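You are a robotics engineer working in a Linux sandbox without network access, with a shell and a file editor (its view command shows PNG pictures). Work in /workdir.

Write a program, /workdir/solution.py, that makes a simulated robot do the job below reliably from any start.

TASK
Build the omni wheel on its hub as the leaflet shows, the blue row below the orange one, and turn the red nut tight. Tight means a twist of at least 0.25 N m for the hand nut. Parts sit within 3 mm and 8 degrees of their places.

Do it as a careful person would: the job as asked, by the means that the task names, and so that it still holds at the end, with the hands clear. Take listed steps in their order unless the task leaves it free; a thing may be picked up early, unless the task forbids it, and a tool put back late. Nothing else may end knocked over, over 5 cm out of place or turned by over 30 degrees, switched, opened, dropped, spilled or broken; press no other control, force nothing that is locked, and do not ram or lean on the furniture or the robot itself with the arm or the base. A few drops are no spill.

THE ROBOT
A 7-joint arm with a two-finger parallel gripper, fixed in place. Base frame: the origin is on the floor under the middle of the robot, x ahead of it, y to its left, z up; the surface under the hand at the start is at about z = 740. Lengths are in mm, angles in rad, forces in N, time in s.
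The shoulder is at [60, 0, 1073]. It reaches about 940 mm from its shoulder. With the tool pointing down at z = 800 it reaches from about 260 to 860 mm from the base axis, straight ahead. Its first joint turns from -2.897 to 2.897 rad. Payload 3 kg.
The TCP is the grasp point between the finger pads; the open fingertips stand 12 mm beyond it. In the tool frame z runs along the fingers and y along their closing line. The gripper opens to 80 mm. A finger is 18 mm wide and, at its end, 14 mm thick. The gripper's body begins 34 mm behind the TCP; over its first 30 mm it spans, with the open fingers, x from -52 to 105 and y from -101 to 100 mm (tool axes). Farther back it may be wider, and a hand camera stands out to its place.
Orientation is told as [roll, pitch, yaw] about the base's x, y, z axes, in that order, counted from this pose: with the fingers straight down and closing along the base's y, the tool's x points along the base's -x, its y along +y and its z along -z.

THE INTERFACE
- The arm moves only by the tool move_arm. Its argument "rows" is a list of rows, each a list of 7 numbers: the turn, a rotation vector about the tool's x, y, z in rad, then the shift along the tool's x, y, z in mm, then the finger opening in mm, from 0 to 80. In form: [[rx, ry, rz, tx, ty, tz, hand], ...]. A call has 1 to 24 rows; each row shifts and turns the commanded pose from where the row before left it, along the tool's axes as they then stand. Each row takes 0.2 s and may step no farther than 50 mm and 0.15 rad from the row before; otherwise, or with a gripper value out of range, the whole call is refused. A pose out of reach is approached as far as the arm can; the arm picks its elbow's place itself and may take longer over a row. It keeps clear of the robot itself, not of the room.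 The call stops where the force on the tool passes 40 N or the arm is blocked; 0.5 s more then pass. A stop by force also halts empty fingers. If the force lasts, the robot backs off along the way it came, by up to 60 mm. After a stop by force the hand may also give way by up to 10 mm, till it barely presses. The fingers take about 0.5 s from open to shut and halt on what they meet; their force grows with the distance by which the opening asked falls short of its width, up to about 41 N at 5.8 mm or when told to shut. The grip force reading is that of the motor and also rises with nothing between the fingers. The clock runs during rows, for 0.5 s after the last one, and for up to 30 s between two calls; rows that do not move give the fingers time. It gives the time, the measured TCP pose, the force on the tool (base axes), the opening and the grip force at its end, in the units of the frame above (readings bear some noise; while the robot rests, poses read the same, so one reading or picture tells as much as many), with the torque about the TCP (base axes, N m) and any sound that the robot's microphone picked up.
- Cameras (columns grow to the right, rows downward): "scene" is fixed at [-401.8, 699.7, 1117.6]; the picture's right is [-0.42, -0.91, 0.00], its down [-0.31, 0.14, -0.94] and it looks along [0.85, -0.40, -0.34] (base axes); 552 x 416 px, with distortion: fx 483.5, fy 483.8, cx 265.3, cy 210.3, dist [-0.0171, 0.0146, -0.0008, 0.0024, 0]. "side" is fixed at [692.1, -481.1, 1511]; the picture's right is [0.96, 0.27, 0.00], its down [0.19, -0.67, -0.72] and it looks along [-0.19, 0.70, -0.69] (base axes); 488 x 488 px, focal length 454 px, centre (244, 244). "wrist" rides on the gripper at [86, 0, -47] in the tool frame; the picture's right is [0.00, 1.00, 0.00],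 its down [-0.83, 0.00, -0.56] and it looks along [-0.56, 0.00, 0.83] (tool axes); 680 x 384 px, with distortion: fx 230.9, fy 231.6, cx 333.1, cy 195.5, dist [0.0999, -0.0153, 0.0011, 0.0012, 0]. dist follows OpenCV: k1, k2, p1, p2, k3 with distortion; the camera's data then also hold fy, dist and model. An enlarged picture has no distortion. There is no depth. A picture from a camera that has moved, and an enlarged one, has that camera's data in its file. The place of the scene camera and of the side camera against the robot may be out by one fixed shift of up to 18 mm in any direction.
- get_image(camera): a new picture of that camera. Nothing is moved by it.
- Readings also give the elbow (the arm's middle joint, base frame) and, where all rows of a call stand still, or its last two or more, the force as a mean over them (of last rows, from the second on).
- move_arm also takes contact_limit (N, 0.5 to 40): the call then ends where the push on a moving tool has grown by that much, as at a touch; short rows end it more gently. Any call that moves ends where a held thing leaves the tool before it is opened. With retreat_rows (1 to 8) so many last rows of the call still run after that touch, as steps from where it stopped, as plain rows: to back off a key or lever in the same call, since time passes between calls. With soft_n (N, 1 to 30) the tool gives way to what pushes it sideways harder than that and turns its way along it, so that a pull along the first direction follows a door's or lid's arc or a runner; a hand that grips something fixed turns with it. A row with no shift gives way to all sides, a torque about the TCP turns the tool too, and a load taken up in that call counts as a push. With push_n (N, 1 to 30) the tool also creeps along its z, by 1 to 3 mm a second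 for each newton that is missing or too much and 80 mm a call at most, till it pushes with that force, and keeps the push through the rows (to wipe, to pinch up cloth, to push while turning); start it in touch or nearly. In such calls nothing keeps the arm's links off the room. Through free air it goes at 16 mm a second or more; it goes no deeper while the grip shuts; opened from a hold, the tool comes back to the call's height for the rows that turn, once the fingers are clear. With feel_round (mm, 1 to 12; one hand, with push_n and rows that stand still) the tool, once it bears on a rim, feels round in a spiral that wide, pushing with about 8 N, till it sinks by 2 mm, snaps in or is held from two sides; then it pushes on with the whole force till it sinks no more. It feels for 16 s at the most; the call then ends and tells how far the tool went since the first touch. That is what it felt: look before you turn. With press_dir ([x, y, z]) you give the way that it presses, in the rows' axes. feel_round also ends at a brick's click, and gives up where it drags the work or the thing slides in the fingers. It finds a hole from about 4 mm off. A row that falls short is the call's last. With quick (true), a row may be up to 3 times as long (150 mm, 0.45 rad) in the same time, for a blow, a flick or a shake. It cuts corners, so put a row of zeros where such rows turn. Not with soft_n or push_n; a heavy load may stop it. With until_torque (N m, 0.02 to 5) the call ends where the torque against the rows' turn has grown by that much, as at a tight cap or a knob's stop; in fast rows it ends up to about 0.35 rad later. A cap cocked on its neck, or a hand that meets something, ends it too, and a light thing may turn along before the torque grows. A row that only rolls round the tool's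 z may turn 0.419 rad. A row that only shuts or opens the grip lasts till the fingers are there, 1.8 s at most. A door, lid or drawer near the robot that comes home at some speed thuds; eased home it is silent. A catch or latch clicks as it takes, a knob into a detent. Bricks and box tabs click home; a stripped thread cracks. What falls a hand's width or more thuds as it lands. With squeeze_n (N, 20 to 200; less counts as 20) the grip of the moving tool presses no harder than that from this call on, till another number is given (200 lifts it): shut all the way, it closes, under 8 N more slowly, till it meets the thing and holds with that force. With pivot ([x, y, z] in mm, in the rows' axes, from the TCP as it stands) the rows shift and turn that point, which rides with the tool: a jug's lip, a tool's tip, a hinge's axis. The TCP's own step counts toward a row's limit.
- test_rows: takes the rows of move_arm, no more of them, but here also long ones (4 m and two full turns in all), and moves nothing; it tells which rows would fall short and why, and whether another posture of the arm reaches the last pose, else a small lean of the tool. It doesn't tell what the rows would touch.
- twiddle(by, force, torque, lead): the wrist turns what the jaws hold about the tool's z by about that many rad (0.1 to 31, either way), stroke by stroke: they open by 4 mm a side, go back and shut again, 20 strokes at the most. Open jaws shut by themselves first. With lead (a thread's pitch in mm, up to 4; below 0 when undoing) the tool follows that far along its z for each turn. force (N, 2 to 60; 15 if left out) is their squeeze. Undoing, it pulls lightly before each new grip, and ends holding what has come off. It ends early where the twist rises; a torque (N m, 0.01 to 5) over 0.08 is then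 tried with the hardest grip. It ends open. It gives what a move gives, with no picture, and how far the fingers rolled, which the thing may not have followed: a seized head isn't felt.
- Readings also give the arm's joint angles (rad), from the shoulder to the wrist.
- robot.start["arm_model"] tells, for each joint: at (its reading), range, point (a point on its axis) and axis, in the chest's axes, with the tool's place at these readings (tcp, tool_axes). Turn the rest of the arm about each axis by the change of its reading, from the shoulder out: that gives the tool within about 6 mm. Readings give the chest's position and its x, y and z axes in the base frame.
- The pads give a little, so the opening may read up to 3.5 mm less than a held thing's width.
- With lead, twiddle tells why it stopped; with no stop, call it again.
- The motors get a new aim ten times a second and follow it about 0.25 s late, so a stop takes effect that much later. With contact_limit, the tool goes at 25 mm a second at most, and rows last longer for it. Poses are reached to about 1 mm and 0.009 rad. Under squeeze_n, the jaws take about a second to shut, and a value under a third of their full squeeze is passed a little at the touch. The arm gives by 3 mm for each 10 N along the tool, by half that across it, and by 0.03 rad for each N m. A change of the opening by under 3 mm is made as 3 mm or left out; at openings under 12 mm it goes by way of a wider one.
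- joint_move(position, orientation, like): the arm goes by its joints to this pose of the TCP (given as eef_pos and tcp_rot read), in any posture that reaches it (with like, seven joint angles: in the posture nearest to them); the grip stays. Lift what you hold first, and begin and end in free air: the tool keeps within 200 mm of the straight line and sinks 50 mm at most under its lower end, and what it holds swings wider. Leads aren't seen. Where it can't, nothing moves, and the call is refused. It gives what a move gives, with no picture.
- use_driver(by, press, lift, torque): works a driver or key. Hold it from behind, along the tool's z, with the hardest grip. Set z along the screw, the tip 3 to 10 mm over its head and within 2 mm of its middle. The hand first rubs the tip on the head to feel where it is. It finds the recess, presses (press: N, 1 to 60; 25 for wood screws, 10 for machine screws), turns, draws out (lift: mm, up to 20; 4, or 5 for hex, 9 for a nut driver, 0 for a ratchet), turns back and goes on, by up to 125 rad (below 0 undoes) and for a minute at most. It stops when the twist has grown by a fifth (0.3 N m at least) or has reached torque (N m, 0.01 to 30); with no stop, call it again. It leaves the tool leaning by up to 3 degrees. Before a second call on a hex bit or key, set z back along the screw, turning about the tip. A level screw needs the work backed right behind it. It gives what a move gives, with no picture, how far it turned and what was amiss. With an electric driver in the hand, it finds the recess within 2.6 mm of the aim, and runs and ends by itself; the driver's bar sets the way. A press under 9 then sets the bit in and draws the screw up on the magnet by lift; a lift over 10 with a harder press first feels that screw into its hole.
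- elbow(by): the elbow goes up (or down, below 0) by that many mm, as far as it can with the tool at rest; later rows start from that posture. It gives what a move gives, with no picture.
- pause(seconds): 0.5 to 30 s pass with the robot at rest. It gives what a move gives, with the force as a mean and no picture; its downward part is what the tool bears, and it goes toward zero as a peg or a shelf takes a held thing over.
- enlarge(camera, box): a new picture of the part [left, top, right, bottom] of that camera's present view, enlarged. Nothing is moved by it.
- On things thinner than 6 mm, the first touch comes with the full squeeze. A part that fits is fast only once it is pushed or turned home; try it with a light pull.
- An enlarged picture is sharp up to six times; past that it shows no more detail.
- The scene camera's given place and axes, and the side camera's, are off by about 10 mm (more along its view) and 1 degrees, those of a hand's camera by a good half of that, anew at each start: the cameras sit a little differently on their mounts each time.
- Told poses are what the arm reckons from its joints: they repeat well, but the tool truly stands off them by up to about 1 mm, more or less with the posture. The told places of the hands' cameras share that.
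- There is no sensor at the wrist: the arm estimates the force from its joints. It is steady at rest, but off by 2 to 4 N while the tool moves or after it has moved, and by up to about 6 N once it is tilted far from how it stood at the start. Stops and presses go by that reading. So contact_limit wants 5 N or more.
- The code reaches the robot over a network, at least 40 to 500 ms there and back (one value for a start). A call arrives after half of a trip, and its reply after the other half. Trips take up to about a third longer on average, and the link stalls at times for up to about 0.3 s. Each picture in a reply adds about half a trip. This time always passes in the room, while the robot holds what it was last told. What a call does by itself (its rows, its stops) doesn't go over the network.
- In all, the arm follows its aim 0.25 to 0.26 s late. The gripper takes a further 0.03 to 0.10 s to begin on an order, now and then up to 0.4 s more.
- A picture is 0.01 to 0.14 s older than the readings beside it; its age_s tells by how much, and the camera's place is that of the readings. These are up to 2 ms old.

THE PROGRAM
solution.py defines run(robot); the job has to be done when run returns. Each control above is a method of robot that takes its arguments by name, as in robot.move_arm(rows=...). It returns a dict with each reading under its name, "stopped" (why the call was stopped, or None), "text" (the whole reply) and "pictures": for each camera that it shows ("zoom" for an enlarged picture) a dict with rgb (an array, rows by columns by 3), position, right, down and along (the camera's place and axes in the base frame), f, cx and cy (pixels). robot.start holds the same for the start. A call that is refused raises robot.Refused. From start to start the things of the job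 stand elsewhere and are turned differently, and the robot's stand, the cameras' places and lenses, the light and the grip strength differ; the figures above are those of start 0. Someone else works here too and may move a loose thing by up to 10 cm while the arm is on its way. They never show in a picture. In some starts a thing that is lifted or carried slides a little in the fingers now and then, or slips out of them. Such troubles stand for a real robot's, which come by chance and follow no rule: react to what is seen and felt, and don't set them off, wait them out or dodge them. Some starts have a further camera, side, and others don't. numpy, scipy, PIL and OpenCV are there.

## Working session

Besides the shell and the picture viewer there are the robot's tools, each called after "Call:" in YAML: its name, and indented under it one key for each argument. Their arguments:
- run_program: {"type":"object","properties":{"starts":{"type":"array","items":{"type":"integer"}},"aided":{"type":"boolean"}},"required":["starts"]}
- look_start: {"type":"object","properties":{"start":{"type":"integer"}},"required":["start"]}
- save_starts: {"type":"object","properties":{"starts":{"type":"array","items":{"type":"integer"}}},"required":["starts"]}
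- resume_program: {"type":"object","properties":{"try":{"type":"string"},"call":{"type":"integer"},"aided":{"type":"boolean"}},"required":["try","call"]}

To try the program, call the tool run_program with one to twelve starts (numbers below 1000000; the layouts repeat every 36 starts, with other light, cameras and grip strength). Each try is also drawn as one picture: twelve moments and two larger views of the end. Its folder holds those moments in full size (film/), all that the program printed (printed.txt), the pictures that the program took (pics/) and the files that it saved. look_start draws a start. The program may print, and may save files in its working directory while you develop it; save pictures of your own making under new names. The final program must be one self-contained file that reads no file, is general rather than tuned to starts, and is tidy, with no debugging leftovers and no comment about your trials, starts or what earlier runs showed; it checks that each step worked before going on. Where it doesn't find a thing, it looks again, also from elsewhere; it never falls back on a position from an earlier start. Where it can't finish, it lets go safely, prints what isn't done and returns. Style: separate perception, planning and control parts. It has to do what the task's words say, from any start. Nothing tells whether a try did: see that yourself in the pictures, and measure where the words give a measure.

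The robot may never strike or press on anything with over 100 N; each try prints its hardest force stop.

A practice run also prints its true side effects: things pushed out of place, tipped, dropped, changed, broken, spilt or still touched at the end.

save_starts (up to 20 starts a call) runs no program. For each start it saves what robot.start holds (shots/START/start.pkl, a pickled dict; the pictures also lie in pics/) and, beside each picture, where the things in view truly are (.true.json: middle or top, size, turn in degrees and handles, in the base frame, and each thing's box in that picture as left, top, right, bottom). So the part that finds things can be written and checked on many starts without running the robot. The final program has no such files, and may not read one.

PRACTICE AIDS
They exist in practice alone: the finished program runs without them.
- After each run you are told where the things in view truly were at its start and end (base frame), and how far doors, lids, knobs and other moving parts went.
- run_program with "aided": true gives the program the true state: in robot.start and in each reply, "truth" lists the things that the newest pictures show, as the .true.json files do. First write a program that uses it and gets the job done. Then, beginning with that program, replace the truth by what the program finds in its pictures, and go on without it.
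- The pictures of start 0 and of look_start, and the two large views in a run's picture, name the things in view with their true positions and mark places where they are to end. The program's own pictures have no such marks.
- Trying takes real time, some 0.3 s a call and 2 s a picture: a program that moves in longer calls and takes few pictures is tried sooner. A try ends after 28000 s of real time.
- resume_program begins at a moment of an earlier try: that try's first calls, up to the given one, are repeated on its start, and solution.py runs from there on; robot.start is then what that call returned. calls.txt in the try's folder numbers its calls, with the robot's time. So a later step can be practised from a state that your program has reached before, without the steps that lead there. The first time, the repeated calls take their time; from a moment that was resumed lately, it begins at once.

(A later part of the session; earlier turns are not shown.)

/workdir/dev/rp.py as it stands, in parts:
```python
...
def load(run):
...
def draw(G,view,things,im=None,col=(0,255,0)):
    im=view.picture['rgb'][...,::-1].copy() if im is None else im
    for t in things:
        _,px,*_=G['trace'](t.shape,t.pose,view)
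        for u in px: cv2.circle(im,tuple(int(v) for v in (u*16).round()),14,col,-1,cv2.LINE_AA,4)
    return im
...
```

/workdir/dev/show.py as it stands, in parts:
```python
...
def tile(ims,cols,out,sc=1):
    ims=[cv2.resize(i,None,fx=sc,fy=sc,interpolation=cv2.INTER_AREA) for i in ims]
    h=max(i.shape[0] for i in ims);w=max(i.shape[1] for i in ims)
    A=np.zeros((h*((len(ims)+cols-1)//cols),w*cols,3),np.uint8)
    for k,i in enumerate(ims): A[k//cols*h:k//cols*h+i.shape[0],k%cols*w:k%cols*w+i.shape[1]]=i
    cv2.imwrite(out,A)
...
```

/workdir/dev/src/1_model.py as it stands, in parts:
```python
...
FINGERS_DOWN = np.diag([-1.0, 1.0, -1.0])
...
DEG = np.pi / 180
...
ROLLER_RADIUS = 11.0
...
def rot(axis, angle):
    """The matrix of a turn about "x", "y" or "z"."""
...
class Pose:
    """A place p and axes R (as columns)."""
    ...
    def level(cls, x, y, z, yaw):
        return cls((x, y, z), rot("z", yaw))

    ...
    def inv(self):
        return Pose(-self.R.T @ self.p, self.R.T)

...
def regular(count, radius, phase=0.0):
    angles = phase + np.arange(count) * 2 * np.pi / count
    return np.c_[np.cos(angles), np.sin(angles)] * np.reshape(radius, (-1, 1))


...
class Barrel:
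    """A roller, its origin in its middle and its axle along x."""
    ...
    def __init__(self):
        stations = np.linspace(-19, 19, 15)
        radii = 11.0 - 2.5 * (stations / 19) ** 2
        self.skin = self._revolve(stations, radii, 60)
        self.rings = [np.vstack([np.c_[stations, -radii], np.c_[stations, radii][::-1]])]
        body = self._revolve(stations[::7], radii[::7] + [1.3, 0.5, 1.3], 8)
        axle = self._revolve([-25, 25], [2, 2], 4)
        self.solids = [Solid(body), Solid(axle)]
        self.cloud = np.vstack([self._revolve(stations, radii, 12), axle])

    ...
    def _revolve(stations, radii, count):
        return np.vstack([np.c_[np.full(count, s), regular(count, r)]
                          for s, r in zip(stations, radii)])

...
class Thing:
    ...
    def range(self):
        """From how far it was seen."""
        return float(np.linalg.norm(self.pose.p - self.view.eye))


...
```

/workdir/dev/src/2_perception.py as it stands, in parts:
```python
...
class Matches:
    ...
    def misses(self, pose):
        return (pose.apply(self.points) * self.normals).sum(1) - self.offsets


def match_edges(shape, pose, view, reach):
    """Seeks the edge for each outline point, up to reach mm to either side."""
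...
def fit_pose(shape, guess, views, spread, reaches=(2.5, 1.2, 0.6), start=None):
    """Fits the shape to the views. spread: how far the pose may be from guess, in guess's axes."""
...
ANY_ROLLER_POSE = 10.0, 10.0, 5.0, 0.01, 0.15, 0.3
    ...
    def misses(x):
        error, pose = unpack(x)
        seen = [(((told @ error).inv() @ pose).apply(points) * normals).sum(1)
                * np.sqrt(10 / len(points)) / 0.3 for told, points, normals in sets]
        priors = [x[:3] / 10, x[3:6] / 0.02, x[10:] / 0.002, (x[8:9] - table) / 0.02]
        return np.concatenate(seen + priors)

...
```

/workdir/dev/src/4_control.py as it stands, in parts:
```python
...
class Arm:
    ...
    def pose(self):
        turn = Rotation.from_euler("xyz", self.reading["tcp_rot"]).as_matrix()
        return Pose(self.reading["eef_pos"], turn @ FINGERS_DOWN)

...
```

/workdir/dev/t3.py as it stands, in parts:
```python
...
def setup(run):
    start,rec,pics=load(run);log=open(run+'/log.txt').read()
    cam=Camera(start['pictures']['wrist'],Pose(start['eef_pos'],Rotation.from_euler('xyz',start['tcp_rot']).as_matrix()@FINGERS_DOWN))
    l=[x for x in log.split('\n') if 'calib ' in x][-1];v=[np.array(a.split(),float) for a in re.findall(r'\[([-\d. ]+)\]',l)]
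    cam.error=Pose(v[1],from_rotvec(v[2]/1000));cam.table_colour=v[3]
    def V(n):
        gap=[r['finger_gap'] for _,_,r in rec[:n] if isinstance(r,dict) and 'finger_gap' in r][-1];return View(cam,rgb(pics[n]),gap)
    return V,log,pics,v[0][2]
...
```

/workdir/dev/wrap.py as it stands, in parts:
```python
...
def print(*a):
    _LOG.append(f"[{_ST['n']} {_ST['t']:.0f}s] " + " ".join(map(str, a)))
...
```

```bash
cd /workdir && nproc && free -g && ls runs && ls runs/013_start0 && cat runs/013_start0/log.txt | cut -c1-220 | head -80
```

```text
2
               total        used        free      shared  buff/cache   available
Mem:               3           0           3           0           0           3
Swap:              0           0           0
003_start0
004_start0
005_start0
006_start11
006_start16
006_start2
006_start25
006_start4
006_start7
007_start0
008_start0
009_start16
010_start0
011_start0
012_start0
013_start0
013_start11
013_start16
013_start2
calls.txt
film
film.png
log.txt
pics
printed.txt
rec.pkl
solution.py
[8 14s] leaflet [ 460.1  635.3  740.   785.8  288.1  740.   574.4  742.4 1010. ]
[24 44s] calib 4 blueCarrier [268.7 332.9 740. ] yaw 56.1 tilt 0.0 q 0.00 err [ 1.6 -3.8 15.7] [7.7 1.1 1.5] res 1.1 colour [179. 156. 123.]
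[26 51s] press [269.4 333.1 766.4] [-1.1, -0.1, 8.3] 'n: [0.1, -0.0, 1073.1]\nchest axes: [[1.0, 0.0, 0.0001], [0.0, 1.0, 0.0001], [-0.0001, -0.0001, 1.0]]'
[27 53s] calib 4 blueCarrier [268.7 332.9 740.8] yaw 56.1 tilt 0.0 q 0.00 err [ 1.6 -3.4 15. ] [7.8 1.  1.6] res 1.1 colour [179. 156. 123.]
[27 53s] leaflet [ 475.5  621.7  740.8  787.4  317.   740.8  582.5  731.2 1010.8]
[27 53s] rack [659.8 115.1 741.2] yaw 45.1 tilt 0.0 q 0.74
[31 62s] hub [506.  307.7 773.6] yaw 15.1 tilt 0.0 q 0.96 | base [505.9 308.5 740.8] yaw 40.6 tilt 0.0 q 0.95
[34 67s] hub [505.7 307.6 775.4] yaw 15.1 tilt 0.1 q 0.77 | base [505.9 308.5 740.8] yaw 40.6 tilt 0.0 q 0.95
[43 91s] stock roller [438. 224. 748.] 0.97; roller [616. 422. 749.] 0.96; roller [591. 235. 747.] 0.91; orangeCarrier [398. 482. 741.] 0.76; roller [367. 240. 747.] 0.84; blueCarrier [269. 332. 740.] 0.96; blueCover [18
[49 130s]  measured roller [438.  225.2 752. ] yaw 46.3 tilt 4.2 q 0.86
[53 137s]  picked final=False gap 19.7 open 34 tilt 4 hand [0.  0.  8.5] yaw 180
[58 145s]  released roller [466.8 165.3 752.5] yaw 45.0 tilt 0.2 q 0.00
[67 184s]  measured roller [613.9 421.  751.8] yaw 7.4 tilt 2.2 q 0.66
[72 193s]  picked final=False gap 20.0 open 37 tilt 8 hand [-1.5 -0.3  8.4] yaw -170
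[77 202s]  released roller [705.6 284.8 752.6] yaw -45.0 tilt 0.2 q 0.00
[86 232s]  measured roller [588.6 235.9 752.1] yaw 103.4 tilt 3.7 q 0.67
[90 240s]  picked final=False gap 20.0 open 34 tilt 3 hand [-4.  0.  6.] yaw 180
[95 249s]  released roller [646.8 344.1 752.6] yaw 179.6 tilt 0.1 q 0.00
[104 261s]  measured blueCarrier [269.  332.8 741.1] yaw 56.1 tilt 0.1 q 0.86
[109 270s]  picked final=True gap 57.4 open 74 tilt 0 hand [ 0.  0. 16.] yaw -30
[110 270s]   held [ 0.2  0.3 16. ] moved [ 1.   0.3 -0.6] turn [-0.2 -0.  -0. ] q 0.82
[113 274s]   held [ 0.2  0.2 16. ] moved [ 0. -0.  0.] turn [-0.  -0.1  0.1] q 0.79
[117 282s]  released blueCarrier [505.7 307.9 789.3] yaw 15.0 tilt 0.0 q 0.00
[121 285s] PLATE True blueCarrier [505.8 307.4 774.8] yaw 15.1 tilt 0.0 q 0.89 dz -0.6
[127 293s]  measured roller [365.8 241.  751.9] yaw 74.8 tilt 2.1 q 0.70
[132 301s]  picked final=True gap 20.0 open 34 tilt 8 hand [-1.   0.   5.9] yaw 180
[133 301s]   held [0.3 0.2 6.3] moved [0.2 0.2 0. ] turn [-0.  -2.3 -0.3] q 1.00
[136 305s]   held [0.3 0.2 6.4] moved [ 0.  -0.   0.1] turn [ 0.   0.1 -0.1] q 0.97
[136 305s]   carrier [505.5 307.1 775.1] 15.07 q 0.96
[140 312s]  released roller [568.4 324.2 786.5] yaw 104.9 tilt 17.1 q 0.00
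[141 312s]   carrier [505.2 307.3 774.9] 15.30 q 0.93
[141 312s] SEAT True off [0.1 0.  0.3] axle [-0.5 -0.2] q 0.69
[147 320s]  measured roller [467.5 166.6 751.8] yaw 44.9 tilt 6.9 q 0.80
[151 327s]  picked final=False gap 20.0 open 34 tilt 7 hand [0.  0.  8.5] yaw 180
[156 335s]  released roller [347.  284.1 752.1] yaw 45.0 tilt 0.3 q 0.00
[165 348s]  measured roller [515.   26.4 752.1] yaw 115.3 tilt 3.3 q 0.62
[169 355s]  picked final=False gap 19.7 open 34 tilt 3 hand [0.  0.  8.5] yaw -0
[174 365s]  released roller [266.5 364.5 751.9] yaw -180.0 tilt 0.2 q 0.00
[183 375s]  measured roller [489.9  83.4 751.9] yaw 33.2 tilt 4.0 q 0.74
[187 383s]  picked final=False gap 19.7 open 34 tilt 4 hand [0.  0.  8.5] yaw 180
[192 391s]  released roller [487.  164.8 752.8] yaw 89.7 tilt 0.1 q 0.00
[201 402s]  measured roller [372.5 172.8 751.9] yaw 42.4 tilt 3.9 q 0.81
[205 409s]  picked final=False gap 19.7 open 34 tilt 4 hand [0.  0.  8.5] yaw 180
[210 417s]  released roller [386.9 184.4 752.9] yaw 44.7 tilt 0.1 q 0.00
[219 427s]  measured roller [347.5 285.1 751.5] yaw 45.3 tilt 5.1 q 0.68
[224 435s]  picked final=False gap 20.0 open 34 tilt 5 hand [0.  0.  8.5] yaw 180
[229 443s]  released roller [346.5 284.6 753.2] yaw 45.1 tilt 0.2 q 0.00
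[238 453s]  measured roller [266.9 365.1 751.6] yaw 0.1 tilt 0.3 q 0.78
[242 460s]  picked final=False gap 20.0 open 34 tilt 0 hand [-4.  0.  6.] yaw 180
[247 468s]  released roller [266.  364.1 751.9] yaw 0.0 tilt 0.3 q 0.00
[250 470s] Trying again: the part can't be got into the right grip.
[259 481s]  measured roller [266.  364.3 751.6] yaw 0.3 tilt 1.1 q 0.66
[263 488s]  picked final=False gap 20.0 open 34 tilt 1 hand [0.  0.  8.5] yaw 180
[268 496s]  released roller [266.3 364.8 753.4] yaw -0.2 tilt 0.2 q 0.00
[277 508s]  measured roller [631.5 -80.7 751.8] yaw 162.8 tilt 3.1 q 0.74
[281 516s]  picked final=False gap 20.0 open 34 tilt 3 hand [0.  0.  8.5] yaw -0
[286 523s]  released roller [626.3 -55.9 752.4] yaw 179.7 tilt 0.3 q 0.00
[295 536s]  measured roller [854.1  12.2 752. ] yaw 90.8 tilt 4.0 q 0.84
[299 544s]  picked final=False gap 20.0 open 34 tilt 4 hand [0.  0.  8.5] yaw 180
[304 552s]  released roller [766.6  24.2 752.3] yaw 90.0 tilt 0.2 q 0.00
[313 563s]  measured roller [626.2 -55.5 751.6] yaw -0.1 tilt 0.2 q 0.79
[317 570s]  picked final=False gap 19.7 open 34 tilt 0 hand [0.  0.  8.5] yaw 180
[322 578s]  released roller [626.2 -55.9 752.9] yaw 0.0 tilt 0.1 q 0.00
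[328 588s]  gone
[331 605s] Trying again: there is no clear way.
[337 630s] Trying again: there is no clear way.
[343 655s] Trying again: there is no clear way.
[349 681s] Trying again: there is no clear way.
[355 708s] Trying again: there is no clear way.
[361 734s] Trying again: there is no clear way.
[367 761s] Trying again: there is no clear way.
[370 773s] Stopped at the blue row's rollers: it went wrong too often.
[370 773s] Not done: the blue row's rollers, the blue cover, the orange carrier, the orange row's rollers, the orange cover, the red nut.
[370 773s] cpu 328
```

View /workdir/start0/pics/000_side.png

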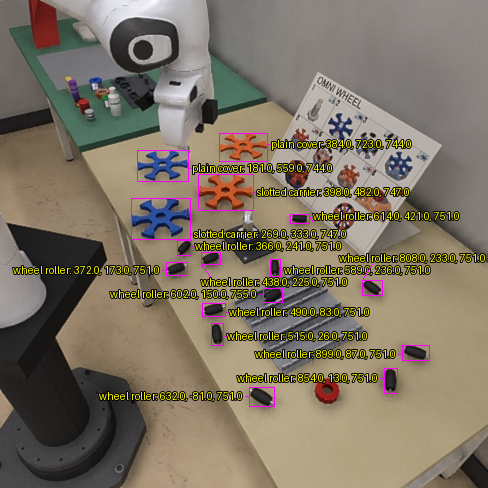

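```bash
cd /workdir && cat > dev/t4.py <<'EOF'
import sys;sys.path.insert(0,'dev');from t3 import *
np.set_printoptions(precision=2,suppress=True,linewidth=200)
D=[]
for s in (0,2,16):
    V,log,pics,tb=setup(f'runs/013_start{s}')
    for m in list(re.finditer(r'\[(\d+) \d+s\]  measured roller \[([-\d. ]+)\] yaw ([-\d.]+)',log))[:10]:
        n=int(m[1]);p=np.array(m[2].split(),float);D.append((V(n),V(max(k for k in pics if k<n)),Pose.level(p[0],p[1],tb+11,float(m[3])*DEG)))
def model(L,r,e,pw=2):
    B=Barrel();st=np.linspace(-L,L,15);ra=r-(r-e)*np.abs(st/L)**pw
    B.skin=B._revolve(st,ra,60);return B
for par in [(18,11,8.8),(18,11,8.5),(18,11,9.0),(17.5,11,8.8),(18,11,8.8,1.5),(18,11,8.8,3),(18,10.9,8.7),(18.2,11,8.6)]:
    B=model(*par);o=[]
    for v,w,g in D:
        t=fit_pose(B,g,[v],(10,10,5,.01,.001,.3));m=match_edges(B,t.pose,v,.5);u=fit_pose(B,g,[w,v],ANY_ROLLER_POSE)
        o.append((t.pose.p[2]-g.p[2],np.median(np.abs(m.misses(t.pose)))*100,u.pose.p[2]-g.p[2],u.pose.tilt/DEG,u.quality*100))
    print(par,np.median(o,0),np.std(o,0))
B=model(18,11,8.8);ims=[]
for v,w,g in D[::3][:8]:
    u=fit_pose(B,g,[w,v],ANY_ROLLER_POSE);print(u.pose.p-g.p,u.pose.tilt/DEG,u.quality);ims.append(cv2.resize(draw(G,v,[u]),(400,400)))
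tile(ims,4,'dev/m.png',1)
EOF
time python dev/t4.py; python - <<'EOF'
import json;print([t for t in json.load(open('/workdir/shots/0/pics/000_side.true.json'))][:3] if 0 else open(__import__('glob').glob('/workdir/shots/0/pics/*side*.true.json')[0]).read()[:1500])
EOF
```

```text
(18, 11, 8.8) [ 0.16  2.98 -0.1   0.86 81.67] [0.86 3.04 0.47 1.83 9.93]
(18, 11, 8.5) [ 1.18  7.13  0.24  2.63 86.67] [0.82 2.43 0.51 1.97 9.03]
(18, 11, 9.0) [-0.49  3.77 -0.39  0.61 78.89] [ 0.94  2.79  1.09  2.67 11.6 ]
(17.5, 11, 8.8) [ 0.99  9.48 -0.07  3.96 82.78] [ 1.05  3.13  1.16  2.66 10.94]
(18, 11, 8.8, 1.5) [ 0.52  6.66  1.14  1.97 85.56] [0.83 2.65 0.4  1.17 7.48]
(18, 11, 8.8, 3) [-0.42 11.2  -1.35  3.4  70.  ] [ 1.04  2.02  1.35  2.8  12.32]
(18, 10.9, 8.7) [ 0.71  3.03  0.65  0.38 85.  ] [0.73 3.03 0.41 1.87 8.33]
(18.2, 11, 8.6) [ 0.36  5.17  0.16  0.68 86.67] [ 0.71  2.33  0.43  1.72 10.27]
[-0.17 -0.25 -0.16] 0.7985034398539239 0.9444444444444444
[ 0.04 -0.09 -0.18] 0.34902736571678994 0.8888888888888888
[-0.23 -0.2  -0.24] 0.728952162448857 0.8666666666666667
[-0.26  0.01 -0.48] 4.280255577957542 0.8888888888888888
[-0.34  0.1  -0.37] 4.101157983717648 0.8
[-0.33  0.2  -0.27] 0.567309777605776 0.9222222222222223
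[-0.19  0.2  -0.3 ] 0.7413705519897285 0.9222222222222223
[-0.32 -0.06  0.08] 0.5564443550944428 0.8333333333333334
{"time_s": 0.0, "things": [{"name": "slotted carrier", "centre": [269.0, 333.0, 747.0], "size": [143.0, 149.0, 14.0], "yaw": 56.0, "tilt": 0, "foot_top_z": [740.0, 754.0], "box": [131, 198, 190, 239]}, {"name": "wheel roller", "centre": [589.0, 236.0, 751.0], "size": [50.0, 21.0, 21.0], "yaw": 103.0, "tilt": 0, "foot_top_z": [740.0, 761.0], "box": [270, 259, 280, 276]}, {"name": "wheel roller", "centre": [366.0, 241.0, 751.0], "size": [50.0, 21.0, 21.0], "yaw": -105.0, "tilt": 0, "foot_top_z": [740.0, 761.0], "box": [177, 240, 191, 255]}, {"name": "wheel roller", "centre": [602.0, 150.0, 755.0], "size": [50.0, 21.0, 21.0], "yaw": -132.0, "tilt": 0, "foot_top_z": [744.0, 765.0], "box": [263, 288, 282, 302]}, {"name": "wheel roller", "centre": [614.0, 421.0, 751.0], "size": [50.0, 21.0, 21.0], "yaw": -173.0, "tilt": 0, "foot_top_z": [740.0, 761.0], "box": [290, 214, 309, 223]}, {"name": "wheel roller", "centre": [899.0, 87.0, 751.0], "size": [50.0, 21.0, 21.0], "yaw": -8.0, "tilt": 0, "foot_top_z": [740.0, 761.0], "box": [402, 345, 429, 360]}, {"name": "wheel roller", "centre": [438.0, 225.0, 751.0], "size": [50.0, 21.0, 21.0], "yaw": -134.0, "tilt": 0, "foot_top_z": [740.0, 761.0], "box": [201, 252, 220, 264]}, {"name": "plain cover", "centre": [181.0, 559.0, 744.0], "size": [143.0, 149.0, 9.0], "yaw": -69.0, "tilt": 0, "foot_top_z": [740.0, 749.0], "box": [137, 150, 188, 181]}, {"name": "slotted carrier", "centre": [398.0, 482.0, 747.0], "size": [149.0, 143.0, 14.0], "yaw": -
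real	0m6.601s
user	0m6.331s
sys	0m0.376s
```

View /workdir/dev/m.png

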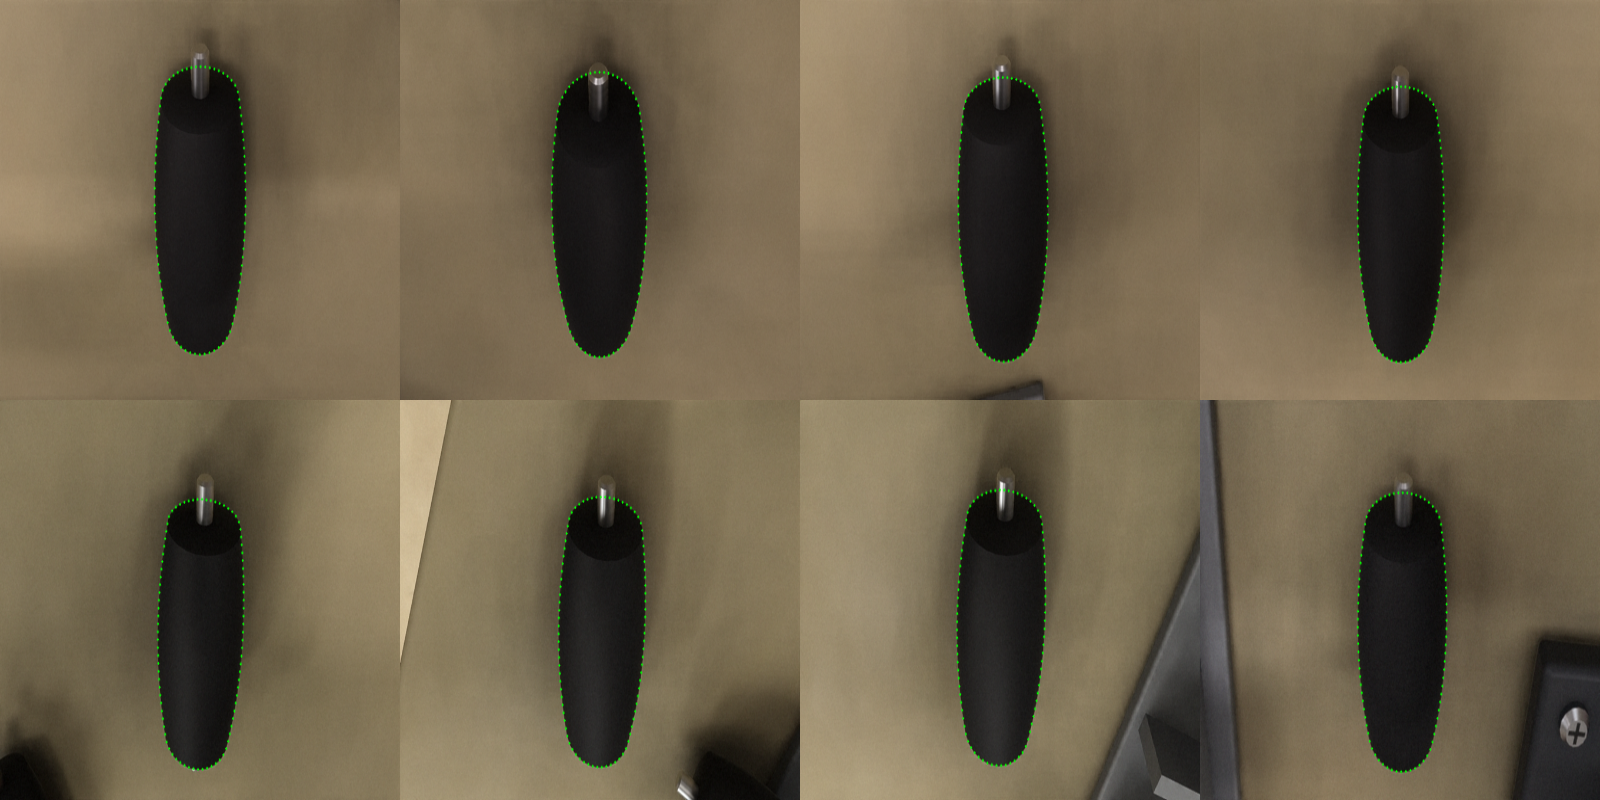

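```bash
cd /workdir && cat runs/013_start11/log.txt | cut -c1-170 | sed -n 8,140p
```

```text
[34 59s] hub [624.9 -39.3 775.7] yaw 29.4 tilt 0.1 q 0.37 | base [626.4 -38.6 742.1] yaw 0.0 tilt 0.0 q 0.94
[37 61s] hub [624.9 -39.  774.9] yaw 29.4 tilt 0.1 q 0.88 | base [626.4 -38.6 742.1] yaw 0.0 tilt 0.0 q 0.94
[46 82s] stock roller [ 738. -219.  751.] 0.98; roller [718. -31. 749.] 0.96; roller [ 748. -100.  748.] 0.93; roller [ 626. -119.  748.] 0.88; roller [ 503. -218.  753.]
[52 119s]  measured roller [716.5 -30.  752.6] yaw 69.7 tilt 0.4 q 0.88
[56 126s]  picked final=False gap 48.8 open 62 tilt 1 hand [0.  0.  8.5] yaw -90
[61 134s]  released roller [551.5 139.1 754. ] yaw 90.3 tilt 0.3 q 0.00
[71 166s]  measured roller [745.5 -97.3 753.3] yaw 17.1 tilt 4.7 q 0.72
[76 174s]  picked final=False gap 19.8 open 34 tilt 5 hand [0.  0.  8.5] yaw 180
[81 182s]  released roller [551.9 238.9 753.7] yaw 45.2 tilt 0.3 q 0.00
[90 205s]  measured roller [ 625.8 -117.1  754.9] yaw 69.9 tilt 7.7 q 0.78
[94 211s]  picked final=False gap 20.7 open 37 tilt 8 hand [-3.9 -0.7  6. ] yaw -170
[99 218s]  released roller [ 531.9 -141.1  753.8] yaw 45.1 tilt 0.2 q 0.00
[108 228s]  measured blueCarrier [504.1 -15.6 742.4] yaw 35.6 tilt 0.1 q 0.87
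[112 234s]  picked final=True gap 57.6 open 74 tilt 0 hand [ 0.  0. 16.] yaw -90
[113 234s]   held [ 0.1  0.2 15.5] moved [ 0.3  0.2 -0.2] turn [-0.1 -0.3 -0. ] q 0.79
[116 237s]   held [ 0.1  0.2 15.5] moved [-0.  -0.  -0.1] turn [0.1 0.  0. ] q 0.79
[120 244s]  released blueCarrier [625.  -39.7 789.8] yaw 29.4 tilt 0.3 q 0.00
[124 246s] PLATE True blueCarrier [624.8 -39.7 776.1] yaw 29.1 tilt 0.2 q 0.91 dz 1.1
[130 252s]  measured roller [ 532.5 -139.6  753.7] yaw 49.0 tilt 4.1 q 0.76
[134 258s]  picked final=True gap 20.1 open 34 tilt 6 hand [-1.   0.   5.9] yaw 180
[135 258s]   held [-0.3  0.3  6. ] moved [-0.4  0.3 -0.2] turn [ 0.  -2.6  0.2] q 0.79
[138 262s]   held [0.2 0.4 5.6] moved [ 0.5  0.1 -0.4] turn [-0.   0.2 -0.1] q 0.94
[138 262s]   carrier [624.5 -39.6 776.3] 29.06 q 0.94
[142 267s]  released roller [682.   -8.  787.6] yaw 119.0 tilt 16.9 q 0.00
[143 267s]   carrier [624.4 -39.6 776.4] 29.22 q 0.92
[143 267s] SEAT True off [ 0.4  0.5 -0.5] axle [-0.8  0.6] q 0.59
[149 274s]  measured roller [ 737.7 -215.7  753.1] yaw 21.4 tilt 4.0 q 0.72
[153 281s]  picked final=False gap 19.8 open 34 tilt 4 hand [0.  0.  8.5] yaw 180
[158 289s]  released roller [491.8  38.7 753.1] yaw 0.1 tilt 0.2 q 0.00
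[167 296s]  measured roller [492.1  38.9 753.2] yaw -0.2 tilt 2.0 q 0.73
[171 303s]  picked final=True gap 20.1 open 34 tilt 2 hand [0. 0. 6.] yaw 180
[172 303s]   held [3.5 0.3 3.1] moved [ 3.8  0.3 -2.8] turn [-0.   0.4 -0.1] q 0.70
[176 310s]   held [3.7 0.3 2.9] moved [ 0.2 -0.  -0.1] turn [ 0.   0.4 -0. ] q 0.77
[176 310s]   carrier [623.9 -39.7 776. ] 29.25 q 0.93
[180 316s]  released roller [624.8  28.3 788.6] yaw 179.4 tilt 27.9 q 0.00
[181 316s]   carrier [624.  -40.3 776.1] 29.75 q 0.92
[181 316s] SEAT False off [-3.2 -9.3  6.6] axle [-9.5 -8.1] q 0.47
[181 316s] Trying again: the roller isn't in its slots.
[191 327s]  measured roller [551.6 139.6 753.5] yaw 89.5 tilt 8.2 q 0.83
[195 334s]  picked final=False gap 19.8 open 34 tilt 8 hand [0.  0.  8.5] yaw 180
[200 340s]  released roller [551.6 138.8 754.1] yaw 90.0 tilt 0.2 q 0.00
[209 349s]  measured roller [ 436.4 -239.1  753.4] yaw -2.0 tilt 2.6 q 0.66
[213 356s]  picked final=True gap 20.1 open 34 tilt 8 hand [-1.   0.   5.9] yaw 180
[214 356s]   held [-0.2  0.2  5.5] moved [-0.1  0.2  0.5] turn [ 0.  -2.5  0.1] q 0.97
[216 358s]   stop: stopped in row 4: the held thing left the tool; the commanded pose is now the measured one [468.6, -192.6, 877.4] [-1.1, 0.5, -0.4] 0.0
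[216 358s] Trying again: a move was cut short (stopped in row 4: the held thing left the tool; the commanded pose is now the measured one).
[226 366s]  measured roller [ 439.  -237.1  753.6] yaw -0.3 tilt 3.0 q 0.79
[230 372s]  picked final=True gap 20.1 open 34 tilt 7 hand [-1.   0.   5.9] yaw 180
[231 372s]   held [-0.3  0.2  6.4] moved [-0.3  0.2  0.5] turn [-0.  -2.7  0. ] q 0.91
[234 376s]   held [-0.3  0.2  6.5] moved [-0.  -0.   0.1] turn [-0.   0.1 -0. ] q 0.90
[234 376s]   carrier [624.  -40.1 775.9] 29.88 q 0.86
[239 383s]  released roller [623.3  26.1 787.9] yaw -0.2 tilt 17.1 q 0.00
[240 383s]   carrier [624.3 -40.1 776.2] 28.61 q 0.93
[240 383s] SEAT False off [0.3 0.6 7.6] axle [-4.5  7.7] q 0.86
[240 383s] Trying again: the roller isn't in its slots.
[247 390s]  gone
[253 397s]  measured roller [552.4 240.  753.2] yaw 45.0 tilt 6.0 q 0.69
[258 404s]  picked final=False gap 19.8 open 34 tilt 6 hand [0.  0.  8.5] yaw 180
[263 411s]  released roller [551.4 239.5 753.7] yaw 45.0 tilt 0.3 q 0.00
[272 421s]  measured roller [ 716.7 -362.8  753.8] yaw 14.9 tilt 9.1 q 0.56
[276 428s]  picked final=False gap 19.8 open 34 tilt 9 hand [0.  0.  8.5] yaw 180
[281 437s]  released roller [492.3  39.2 753.9] yaw -0.1 tilt 0.1 q 0.00
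[290 445s]  measured roller [492.2  39.4 753.2] yaw -0.2 tilt 0.7 q 0.81
[294 451s]  picked final=False gap 19.8 open 34 tilt 1 hand [0.  0.  8.5] yaw 180
[299 457s]  released roller [491.8  39.7 754.1] yaw 0.0 tilt 0.3 q 0.00
[308 467s]  measured roller [ 432.2 -352.   753.4] yaw 107.2 tilt 4.0 q 0.61
[312 473s]  picked final=False gap 19.8 open 34 tilt 4 hand [0.  0.  8.5] yaw -0
[315 478s]   stop: stopped in row 6: the held thing left the tool; the commanded pose is now the measured one [552.9, -440.9, 773.3] [0.5, 1.8, 0.8] 0.0
[317 480s]  released roller [ 552.9 -441.2  765.2] yaw 90.2 tilt 0.0 q 0.00
[326 489s]  measured roller [ 709.  -441.7  753.5] yaw 64.2 tilt 3.0 q 0.52
[330 495s]  picked final=False gap 20.1 open 34 tilt 7 hand [-2.9  0.   6.6] yaw -0
[333 502s]   stop: stopped in row 9: the force on the tool changed by as much as was asked; the commanded pos [473.8, -39.5, 759.8] [0.0, 1.6, 2.2] 20.1
[335 505s]  released roller [470.9 -39.5 753.4] yaw -180.0 tilt 0.3 q 0.00
[338 506s] Trying again: the part can't be got into the right grip.
[347 516s] Trying again: the part has moved.
[357 528s]  measured roller [ 635.8 -457.2  753.2] yaw 42.6 tilt 4.9 q 0.62
[361 536s]  picked final=True gap 20.1 open 34 tilt 5 hand [0. 0. 6.] yaw 180
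[362 536s]   held [-1.8  0.1  6.5] moved [-1.2  0.1  1.1] turn [-0.  -5.5 -0.1] q 0.68
[365 540s]   held [0.6 0.2 6.8] moved [2.4 0.1 0.3] turn [-0.   2.2  0.5] q 0.63
[365 540s]   carrier [624.7 -39.9 776.2] 28.65 q 0.90
[369 546s]  released roller [626.   25.8 787.4] yaw -1.6 tilt 20.0 q 0.00
[370 546s]   carrier [624.7 -39.9 776.2] 28.65 q 0.06
[370 546s] SEAT False off [3.9 8.  6.3] axle [-2.7  9. ] q 0.60
[370 546s] Trying again: the roller isn't in its slots.
[377 553s] Trying again: there is no clear way.
[386 574s]  measured roller [ 558.7 -521.9  753.4] yaw 19.5 tilt 3.9 q 0.72
[390 580s]  picked final=False gap 19.8 open 34 tilt 4 hand [0.  0.  8.5] yaw 180
[395 588s]  released roller [ 612.1 -440.5  753.4] yaw 45.0 tilt 0.2 q 0.00
[402 598s]  gone
[405 612s]  gone
[408 626s] Trying again: there is no clear way.
[411 638s] Stopped at the blue row's rollers: it went wrong too often.
[411 638s] Not done: the blue row's rollers, the blue cover, the orange carrier, the orange row's rollers, the orange cover, the red nut.
[411 638s] cpu 189
```

```bash
cd /workdir && python - <<'EOF'
import json,glob
for s in range(36):
    T={}
    for f in glob.glob(f'shots/{s}/pics/*.true.json'):
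        for t in json.load(open(f))['things']:
            T[tuple(t['centre'])]=t
    print(s,[(t['name'][:7],t['centre'][2],t['tilt']) for t in T.values() if t['tilt'] or (t['name']=='wheel roller' and t['centre'][2]!=751)], len(T)) if any(t['tilt'] or (t['name']=='wheel roller' and t['centre'][2]!=751) for t in T.values()) else 0
print({t['name'] for t in T.values()})
EOF
```

```text
0 [('wheel r', 755.0, 0)] 16
2 [('wheel r', 755.0, 3), ('wheel r', 755.0, 3), ('wheel r', 753.0, 16), ('wheel r', 751.0, 7)] 16
4 [('wheel r', 751.0, 60)] 16
5 [('wheel r', 751.0, 8)] 16
7 [('wheel r', 755.0, 0)] 16
8 [('wheel r', 751.0, 90)] 16
9 [('wheel r', 755.0, 0)] 16
10 [('wheel r', 755.0, 0), ('wheel r', 755.0, 0)] 16
11 [('wheel r', 751.0, 5), ('wheel r', 752.0, 21), ('wheel r', 755.0, 3)] 16
12 [('wheel r', 755.0, 0)] 16
13 [('wheel r', 755.0, 0)] 16
15 [('wheel r', 755.0, 3)] 16
17 [('wheel r', 755.0, 0)] 16
24 [('wheel r', 752.0, 14)] 16
25 [('wheel r', 755.0, 3), ('wheel r', 751.0, 7), ('wheel r', 759.0, 0)] 16
26 [('wheel r', 751.0, 8), ('wheel r', 755.0, 0)] 16
28 [('wheel r', 754.0, 19), ('wheel r', 759.0, 0)] 16
29 [('wheel r', 755.0, 0)] 16
30 [('wheel r', 759.0, 0)] 16
31 [('wheel r', 751.0, 90), ('wheel r', 755.0, 3)] 16
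34 [('wheel r', 751.0, 30), ('wheel r', 755.0, 4)] 16
35 [('wheel r', 751.0, 120)] 16
{'slotted carrier', 'plain cover', 'wheel roller'}
```

```bash
cd /workdir && python dev/rp.py runs/013_start11 4 0.8 135 138 143 172 176 181 214 231 234 240 362 365
```

```text
(no output)
```

View /workdir/dev/m.png

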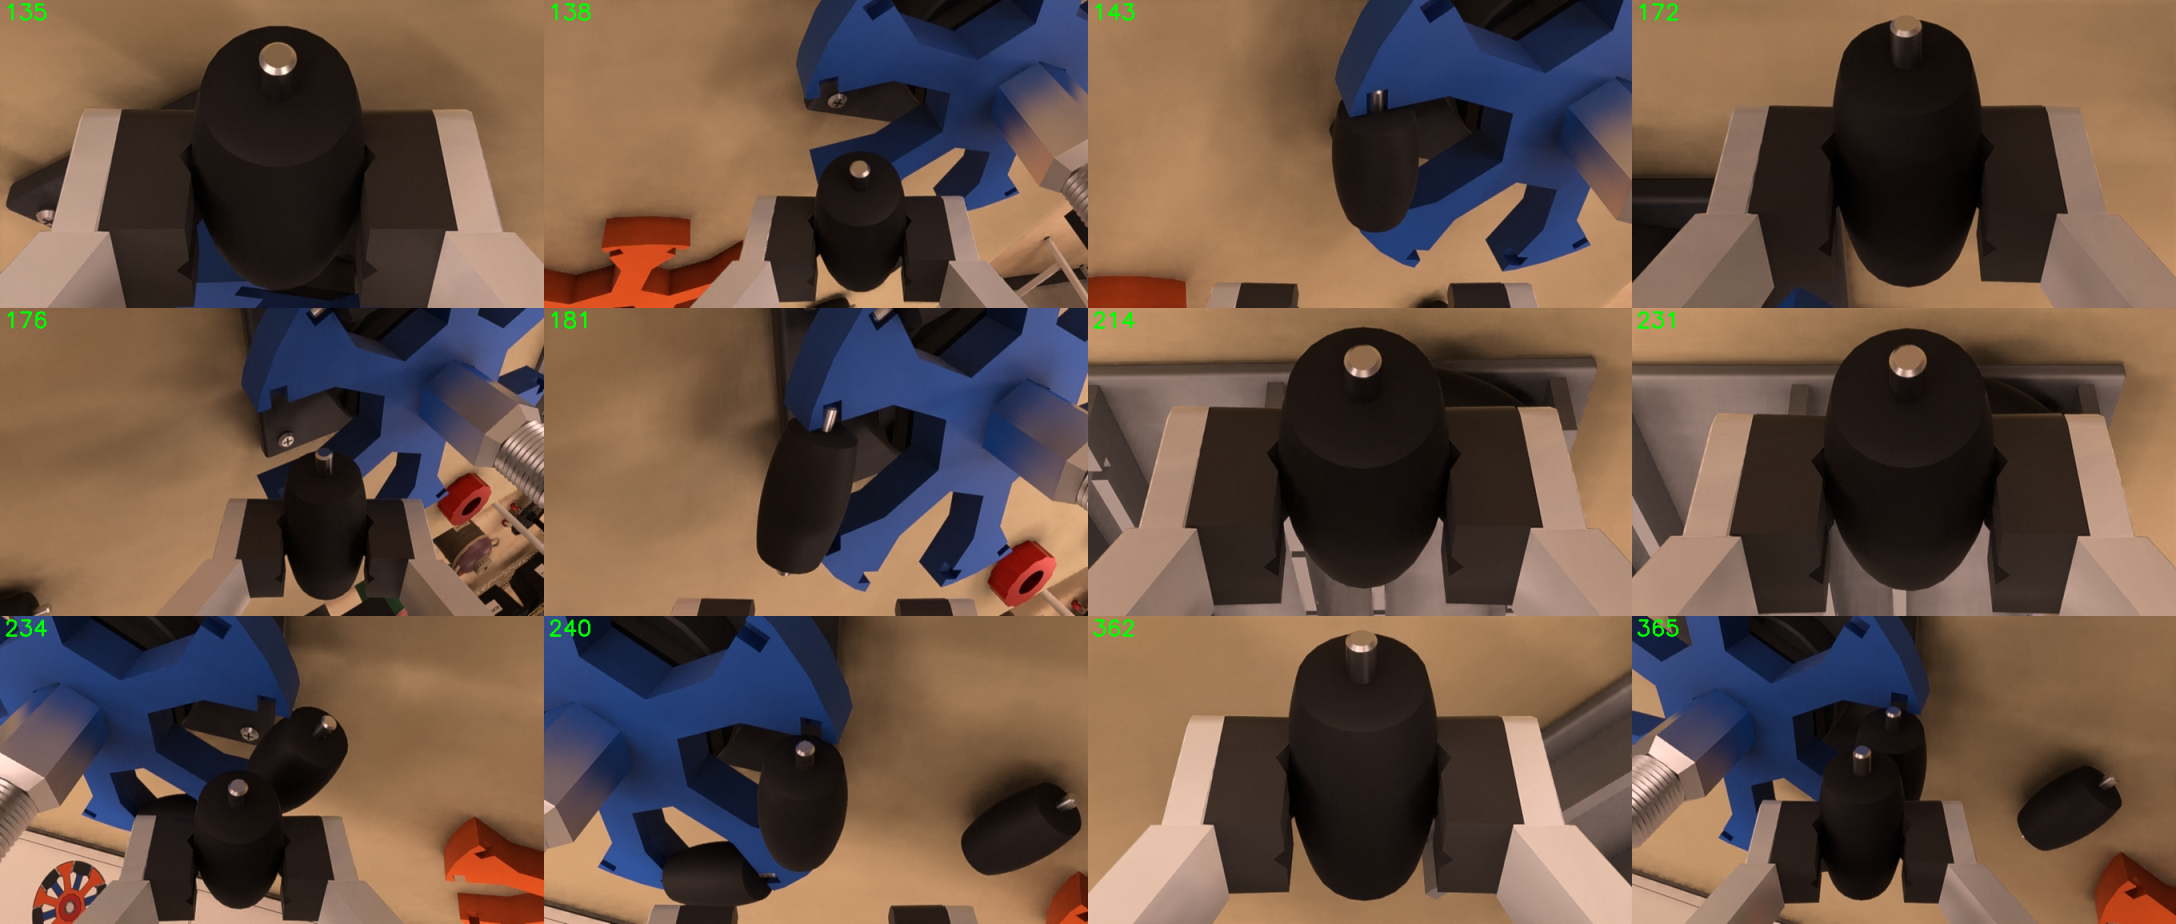

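```bash
cd /workdir && python - <<'EOF'
import sys;sys.path.insert(0,'dev');from ed import *
sub(M,[("""        stations = np.linspace(-19, 19, 15)
        radii = 11.0 - 2.5 * (stations / 19) ** 2
""","""        stations = np.linspace(-18, 18, 15)
        radii = ROLLER_RADIUS - 2.2 * (stations / 18) ** 2
""")])
EOF
cat > dev/t5.py <<'EOF'
import sys;sys.path.insert(0,'dev');from t3 import *
np.set_printoptions(precision=2,suppress=True,linewidth=200)
def held_views():
    D=[]
    for run in ('012_start0','013_start0','013_start2','013_start11','013_start16'):
        V,log,pics,tb=setup(f'runs/{run}')
        for m in re.finditer(r'\[(\d+) \d+s\]   held \[([-\d. ]+)\]',log):
            p=np.array(m[2].split(),float)
            if p[2]<10: D.append((run,int(m[1]),V(int(m[1]))))
    return D
if __name__=='__main__':
  D=held_views();print(len(D))
  class HB(Barrel):
    def contour(self, eye, count=90):
        ring = np.c_[np.zeros(24), regular(24, 1.0)]
        pin = self.pr * ring + [self.px * np.sign(eye[0]), 0, 0], np.cross(ring, [1, 0, 0]), -ring, np.zeros(24)
        return tuple(np.concatenate(pair) for pair in zip(super().contour(eye, count), pin))
  B=HB()
  for px,pr in [(24.8,2.0),(24.5,2.0),(25,2.0),(24.2,2),(24.5,1.9),(24.5,1.8)]:
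    B.px,B.pr=px,pr;o=[]
    for run,n,v in D:
        if (run,n) in (('013_start11',172),('013_start11',176),('013_start11',362),('013_start11',365)):continue
        fits=[fit_pose(B,v.tool@Pose((0,0.2,6),rot('y',a*DEG)@FINGERS_DOWN),[v],(3,.5,3,.01,.15,.01),(1.5,.8,.4,.25)) for a in (-10,-5,0,5,10)]
        def sc(t):
            m=match_edges(B,t.pose,v,.25);return (np.abs(m.misses(t.pose))<.1).sum()/m.sought
        t=max(fits,key=sc);h=v.tool.inv()@t.pose
        o.append((*h.p,np.arcsin(h.R[2,0])/DEG,sc(t)))
    print(px,pr,np.median(o,0),np.mean(o,0)[-1])
    if (px,pr)==(24.5,2.0):print(np.array(o))
EOF
time python dev/t5.py; grep -h "final=True gap 2" runs/012_start0/log.txt runs/013_start{0,2,11,16}/log.txt | cut -c1-100
```

```text
35
24.8 2.0 [ 0.95 -0.03  5.62 -0.52  0.93] 0.8992157057968195
24.5 2.0 [ 0.5  -0.01  5.94 -1.2   0.9 ] 0.8807994576137248
[[ 0.41 -0.03  5.65 -1.91  0.97]
 [ 0.25 -0.04  5.8  -1.9   0.9 ]
 [ 0.63 -0.08  5.76  9.44  0.99]
 [ 0.75 -0.04  5.72  9.67  0.88]
 [ 0.48  0.01  6.36 -1.2   0.75]
 [ 0.75 -0.04  6.05 -1.51  0.9 ]
 [ 0.55 -0.03  5.71 -1.62  0.87]
 [ 0.84 -0.08  5.45 -1.71  0.9 ]
 [ 1.29 -0.04  5.86 -1.6   0.89]
 [ 1.33 -0.06  5.84 -1.5   0.86]
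 [-0.01 -0.03  5.78 -1.91  0.9 ]
 [-0.06 -0.06  5.8  -1.78  0.97]
 [ 0.78  0.15  6.11  7.72  0.97]
 [ 0.61  0.14  6.3   7.66  0.97]
 [ 0.47 -0.01  6.05 -5.55  0.79]
 [ 0.45 -0.06  6.1  -5.46  0.76]
 [ 0.32 -0.03  5.97  7.39  0.97]
 [ 0.42 -0.03  5.94  7.55  0.86]
 [ 0.4   0.01  6.05 -5.75  0.82]
 [-0.03  0.04  6.38 -6.11  0.66]
 [ 0.65 -0.    6.51  7.27  0.99]
 [ 0.68 -0.05  6.6   7.39  0.92]
 [ 0.62  0.27  5.54  7.55  0.83]
 [ 1.01  0.34  5.23  7.61  0.93]
 [ 0.56  0.21  5.06  7.68  0.97]
 [ 0.5   0.17  5.97  7.41  0.97]
 [ 0.59  0.16  5.98  7.62  0.9 ]
 [ 0.12  0.29  5.96  8.18  0.85]
 [ 0.    0.31  6.05  8.14  0.81]
 [ 0.2   0.31  5.28 -4.19  0.66]
 [ 0.19  0.29  5.24 -4.46  0.9 ]]
25 2.0 [ 1.22 -0.03  5.41 -0.1   0.9 ] 0.8888429001807541
24.2 2 [ 0.1   0.05  6.15 -2.02  0.82] 0.7983189797685007
24.5 1.9 [ 0.66 -0.01  5.74 -0.77  0.75] 0.737683165259854
24.5 1.8 [ 0.8  -0.02  5.62 -0.43  0.72] 0.7032458413166356
[52 124s]  picked final=True gap 20.0 open 34 tilt 1 hand [0. 0. 6.] yaw 180
[91 208s]  picked final=True gap 20.0 open 34 tilt 1 hand [0. 0. 6.] yaw 180
[132 265s]  picked final=True gap 20.0 open 34 tilt 1 hand [0. 0. 6.] yaw 180
[153 293s]  picked final=True gap 20.0 open 34 tilt 10 hand [-1.   0.   5.9] yaw 180
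[174 321s]  picked final=True gap 20.0 open 34 tilt 2 hand [0. 0. 6.] yaw -0
[196 354s]  picked final=True gap 20.0 open 34 tilt 2 hand [0. 0. 6.] yaw 180
[216 382s]  picked final=True gap 20.0 open 34 tilt 2 hand [0. 0. 6.] yaw 180
[237 412s]  picked final=True gap 20.0 open 34 tilt 1 hand [0. 0. 6.] yaw 180
[132 301s]  picked final=True gap 20.0 open 34 tilt 8 hand [-1.   0.   5.9] yaw 180
[137 259s]  picked final=True gap 20.5 open 34 tilt 6 hand [0. 0. 6.] yaw 180
[343 504s]  picked final=True gap 20.1 open 34 tilt 6 hand [ 1.  -0.   5.9] yaw -0
[381 550s]  picked final=True gap 20.5 open 34 tilt 2 hand [0. 0. 6.] yaw -0
[400 571s]  picked final=True gap 20.5 open 34 tilt 7 hand [ 1.  -0.   5.9] yaw -0
[134 258s]  picked final=True gap 20.1 open 34 tilt 6 hand [-1.   0.   5.9] yaw 180
[171 303s]  picked final=True gap 20.1 open 34 tilt 2 hand [0. 0. 6.] yaw 180
[213 356s]  picked final=True gap 20.1 open 34 tilt 8 hand [-1.   0.   5.9] yaw 180
[230 372s]  picked final=True gap 20.1 open 34 tilt 7 hand [-1.   0.   5.9] yaw 180
[361 536s]  picked final=True gap 20.1 open 34 tilt 5 hand [0. 0. 6.] yaw 180
[232 346s]  picked final=True gap 20.2 open 34 tilt 8 hand [-1.   0.   5.9] yaw 180
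[384 620s]  picked final=True gap 20.2 open 34 tilt 1 hand [0. 0. 6.] yaw 180
real	0m9.818s
user	0m9.632s
sys	0m0.248s
```

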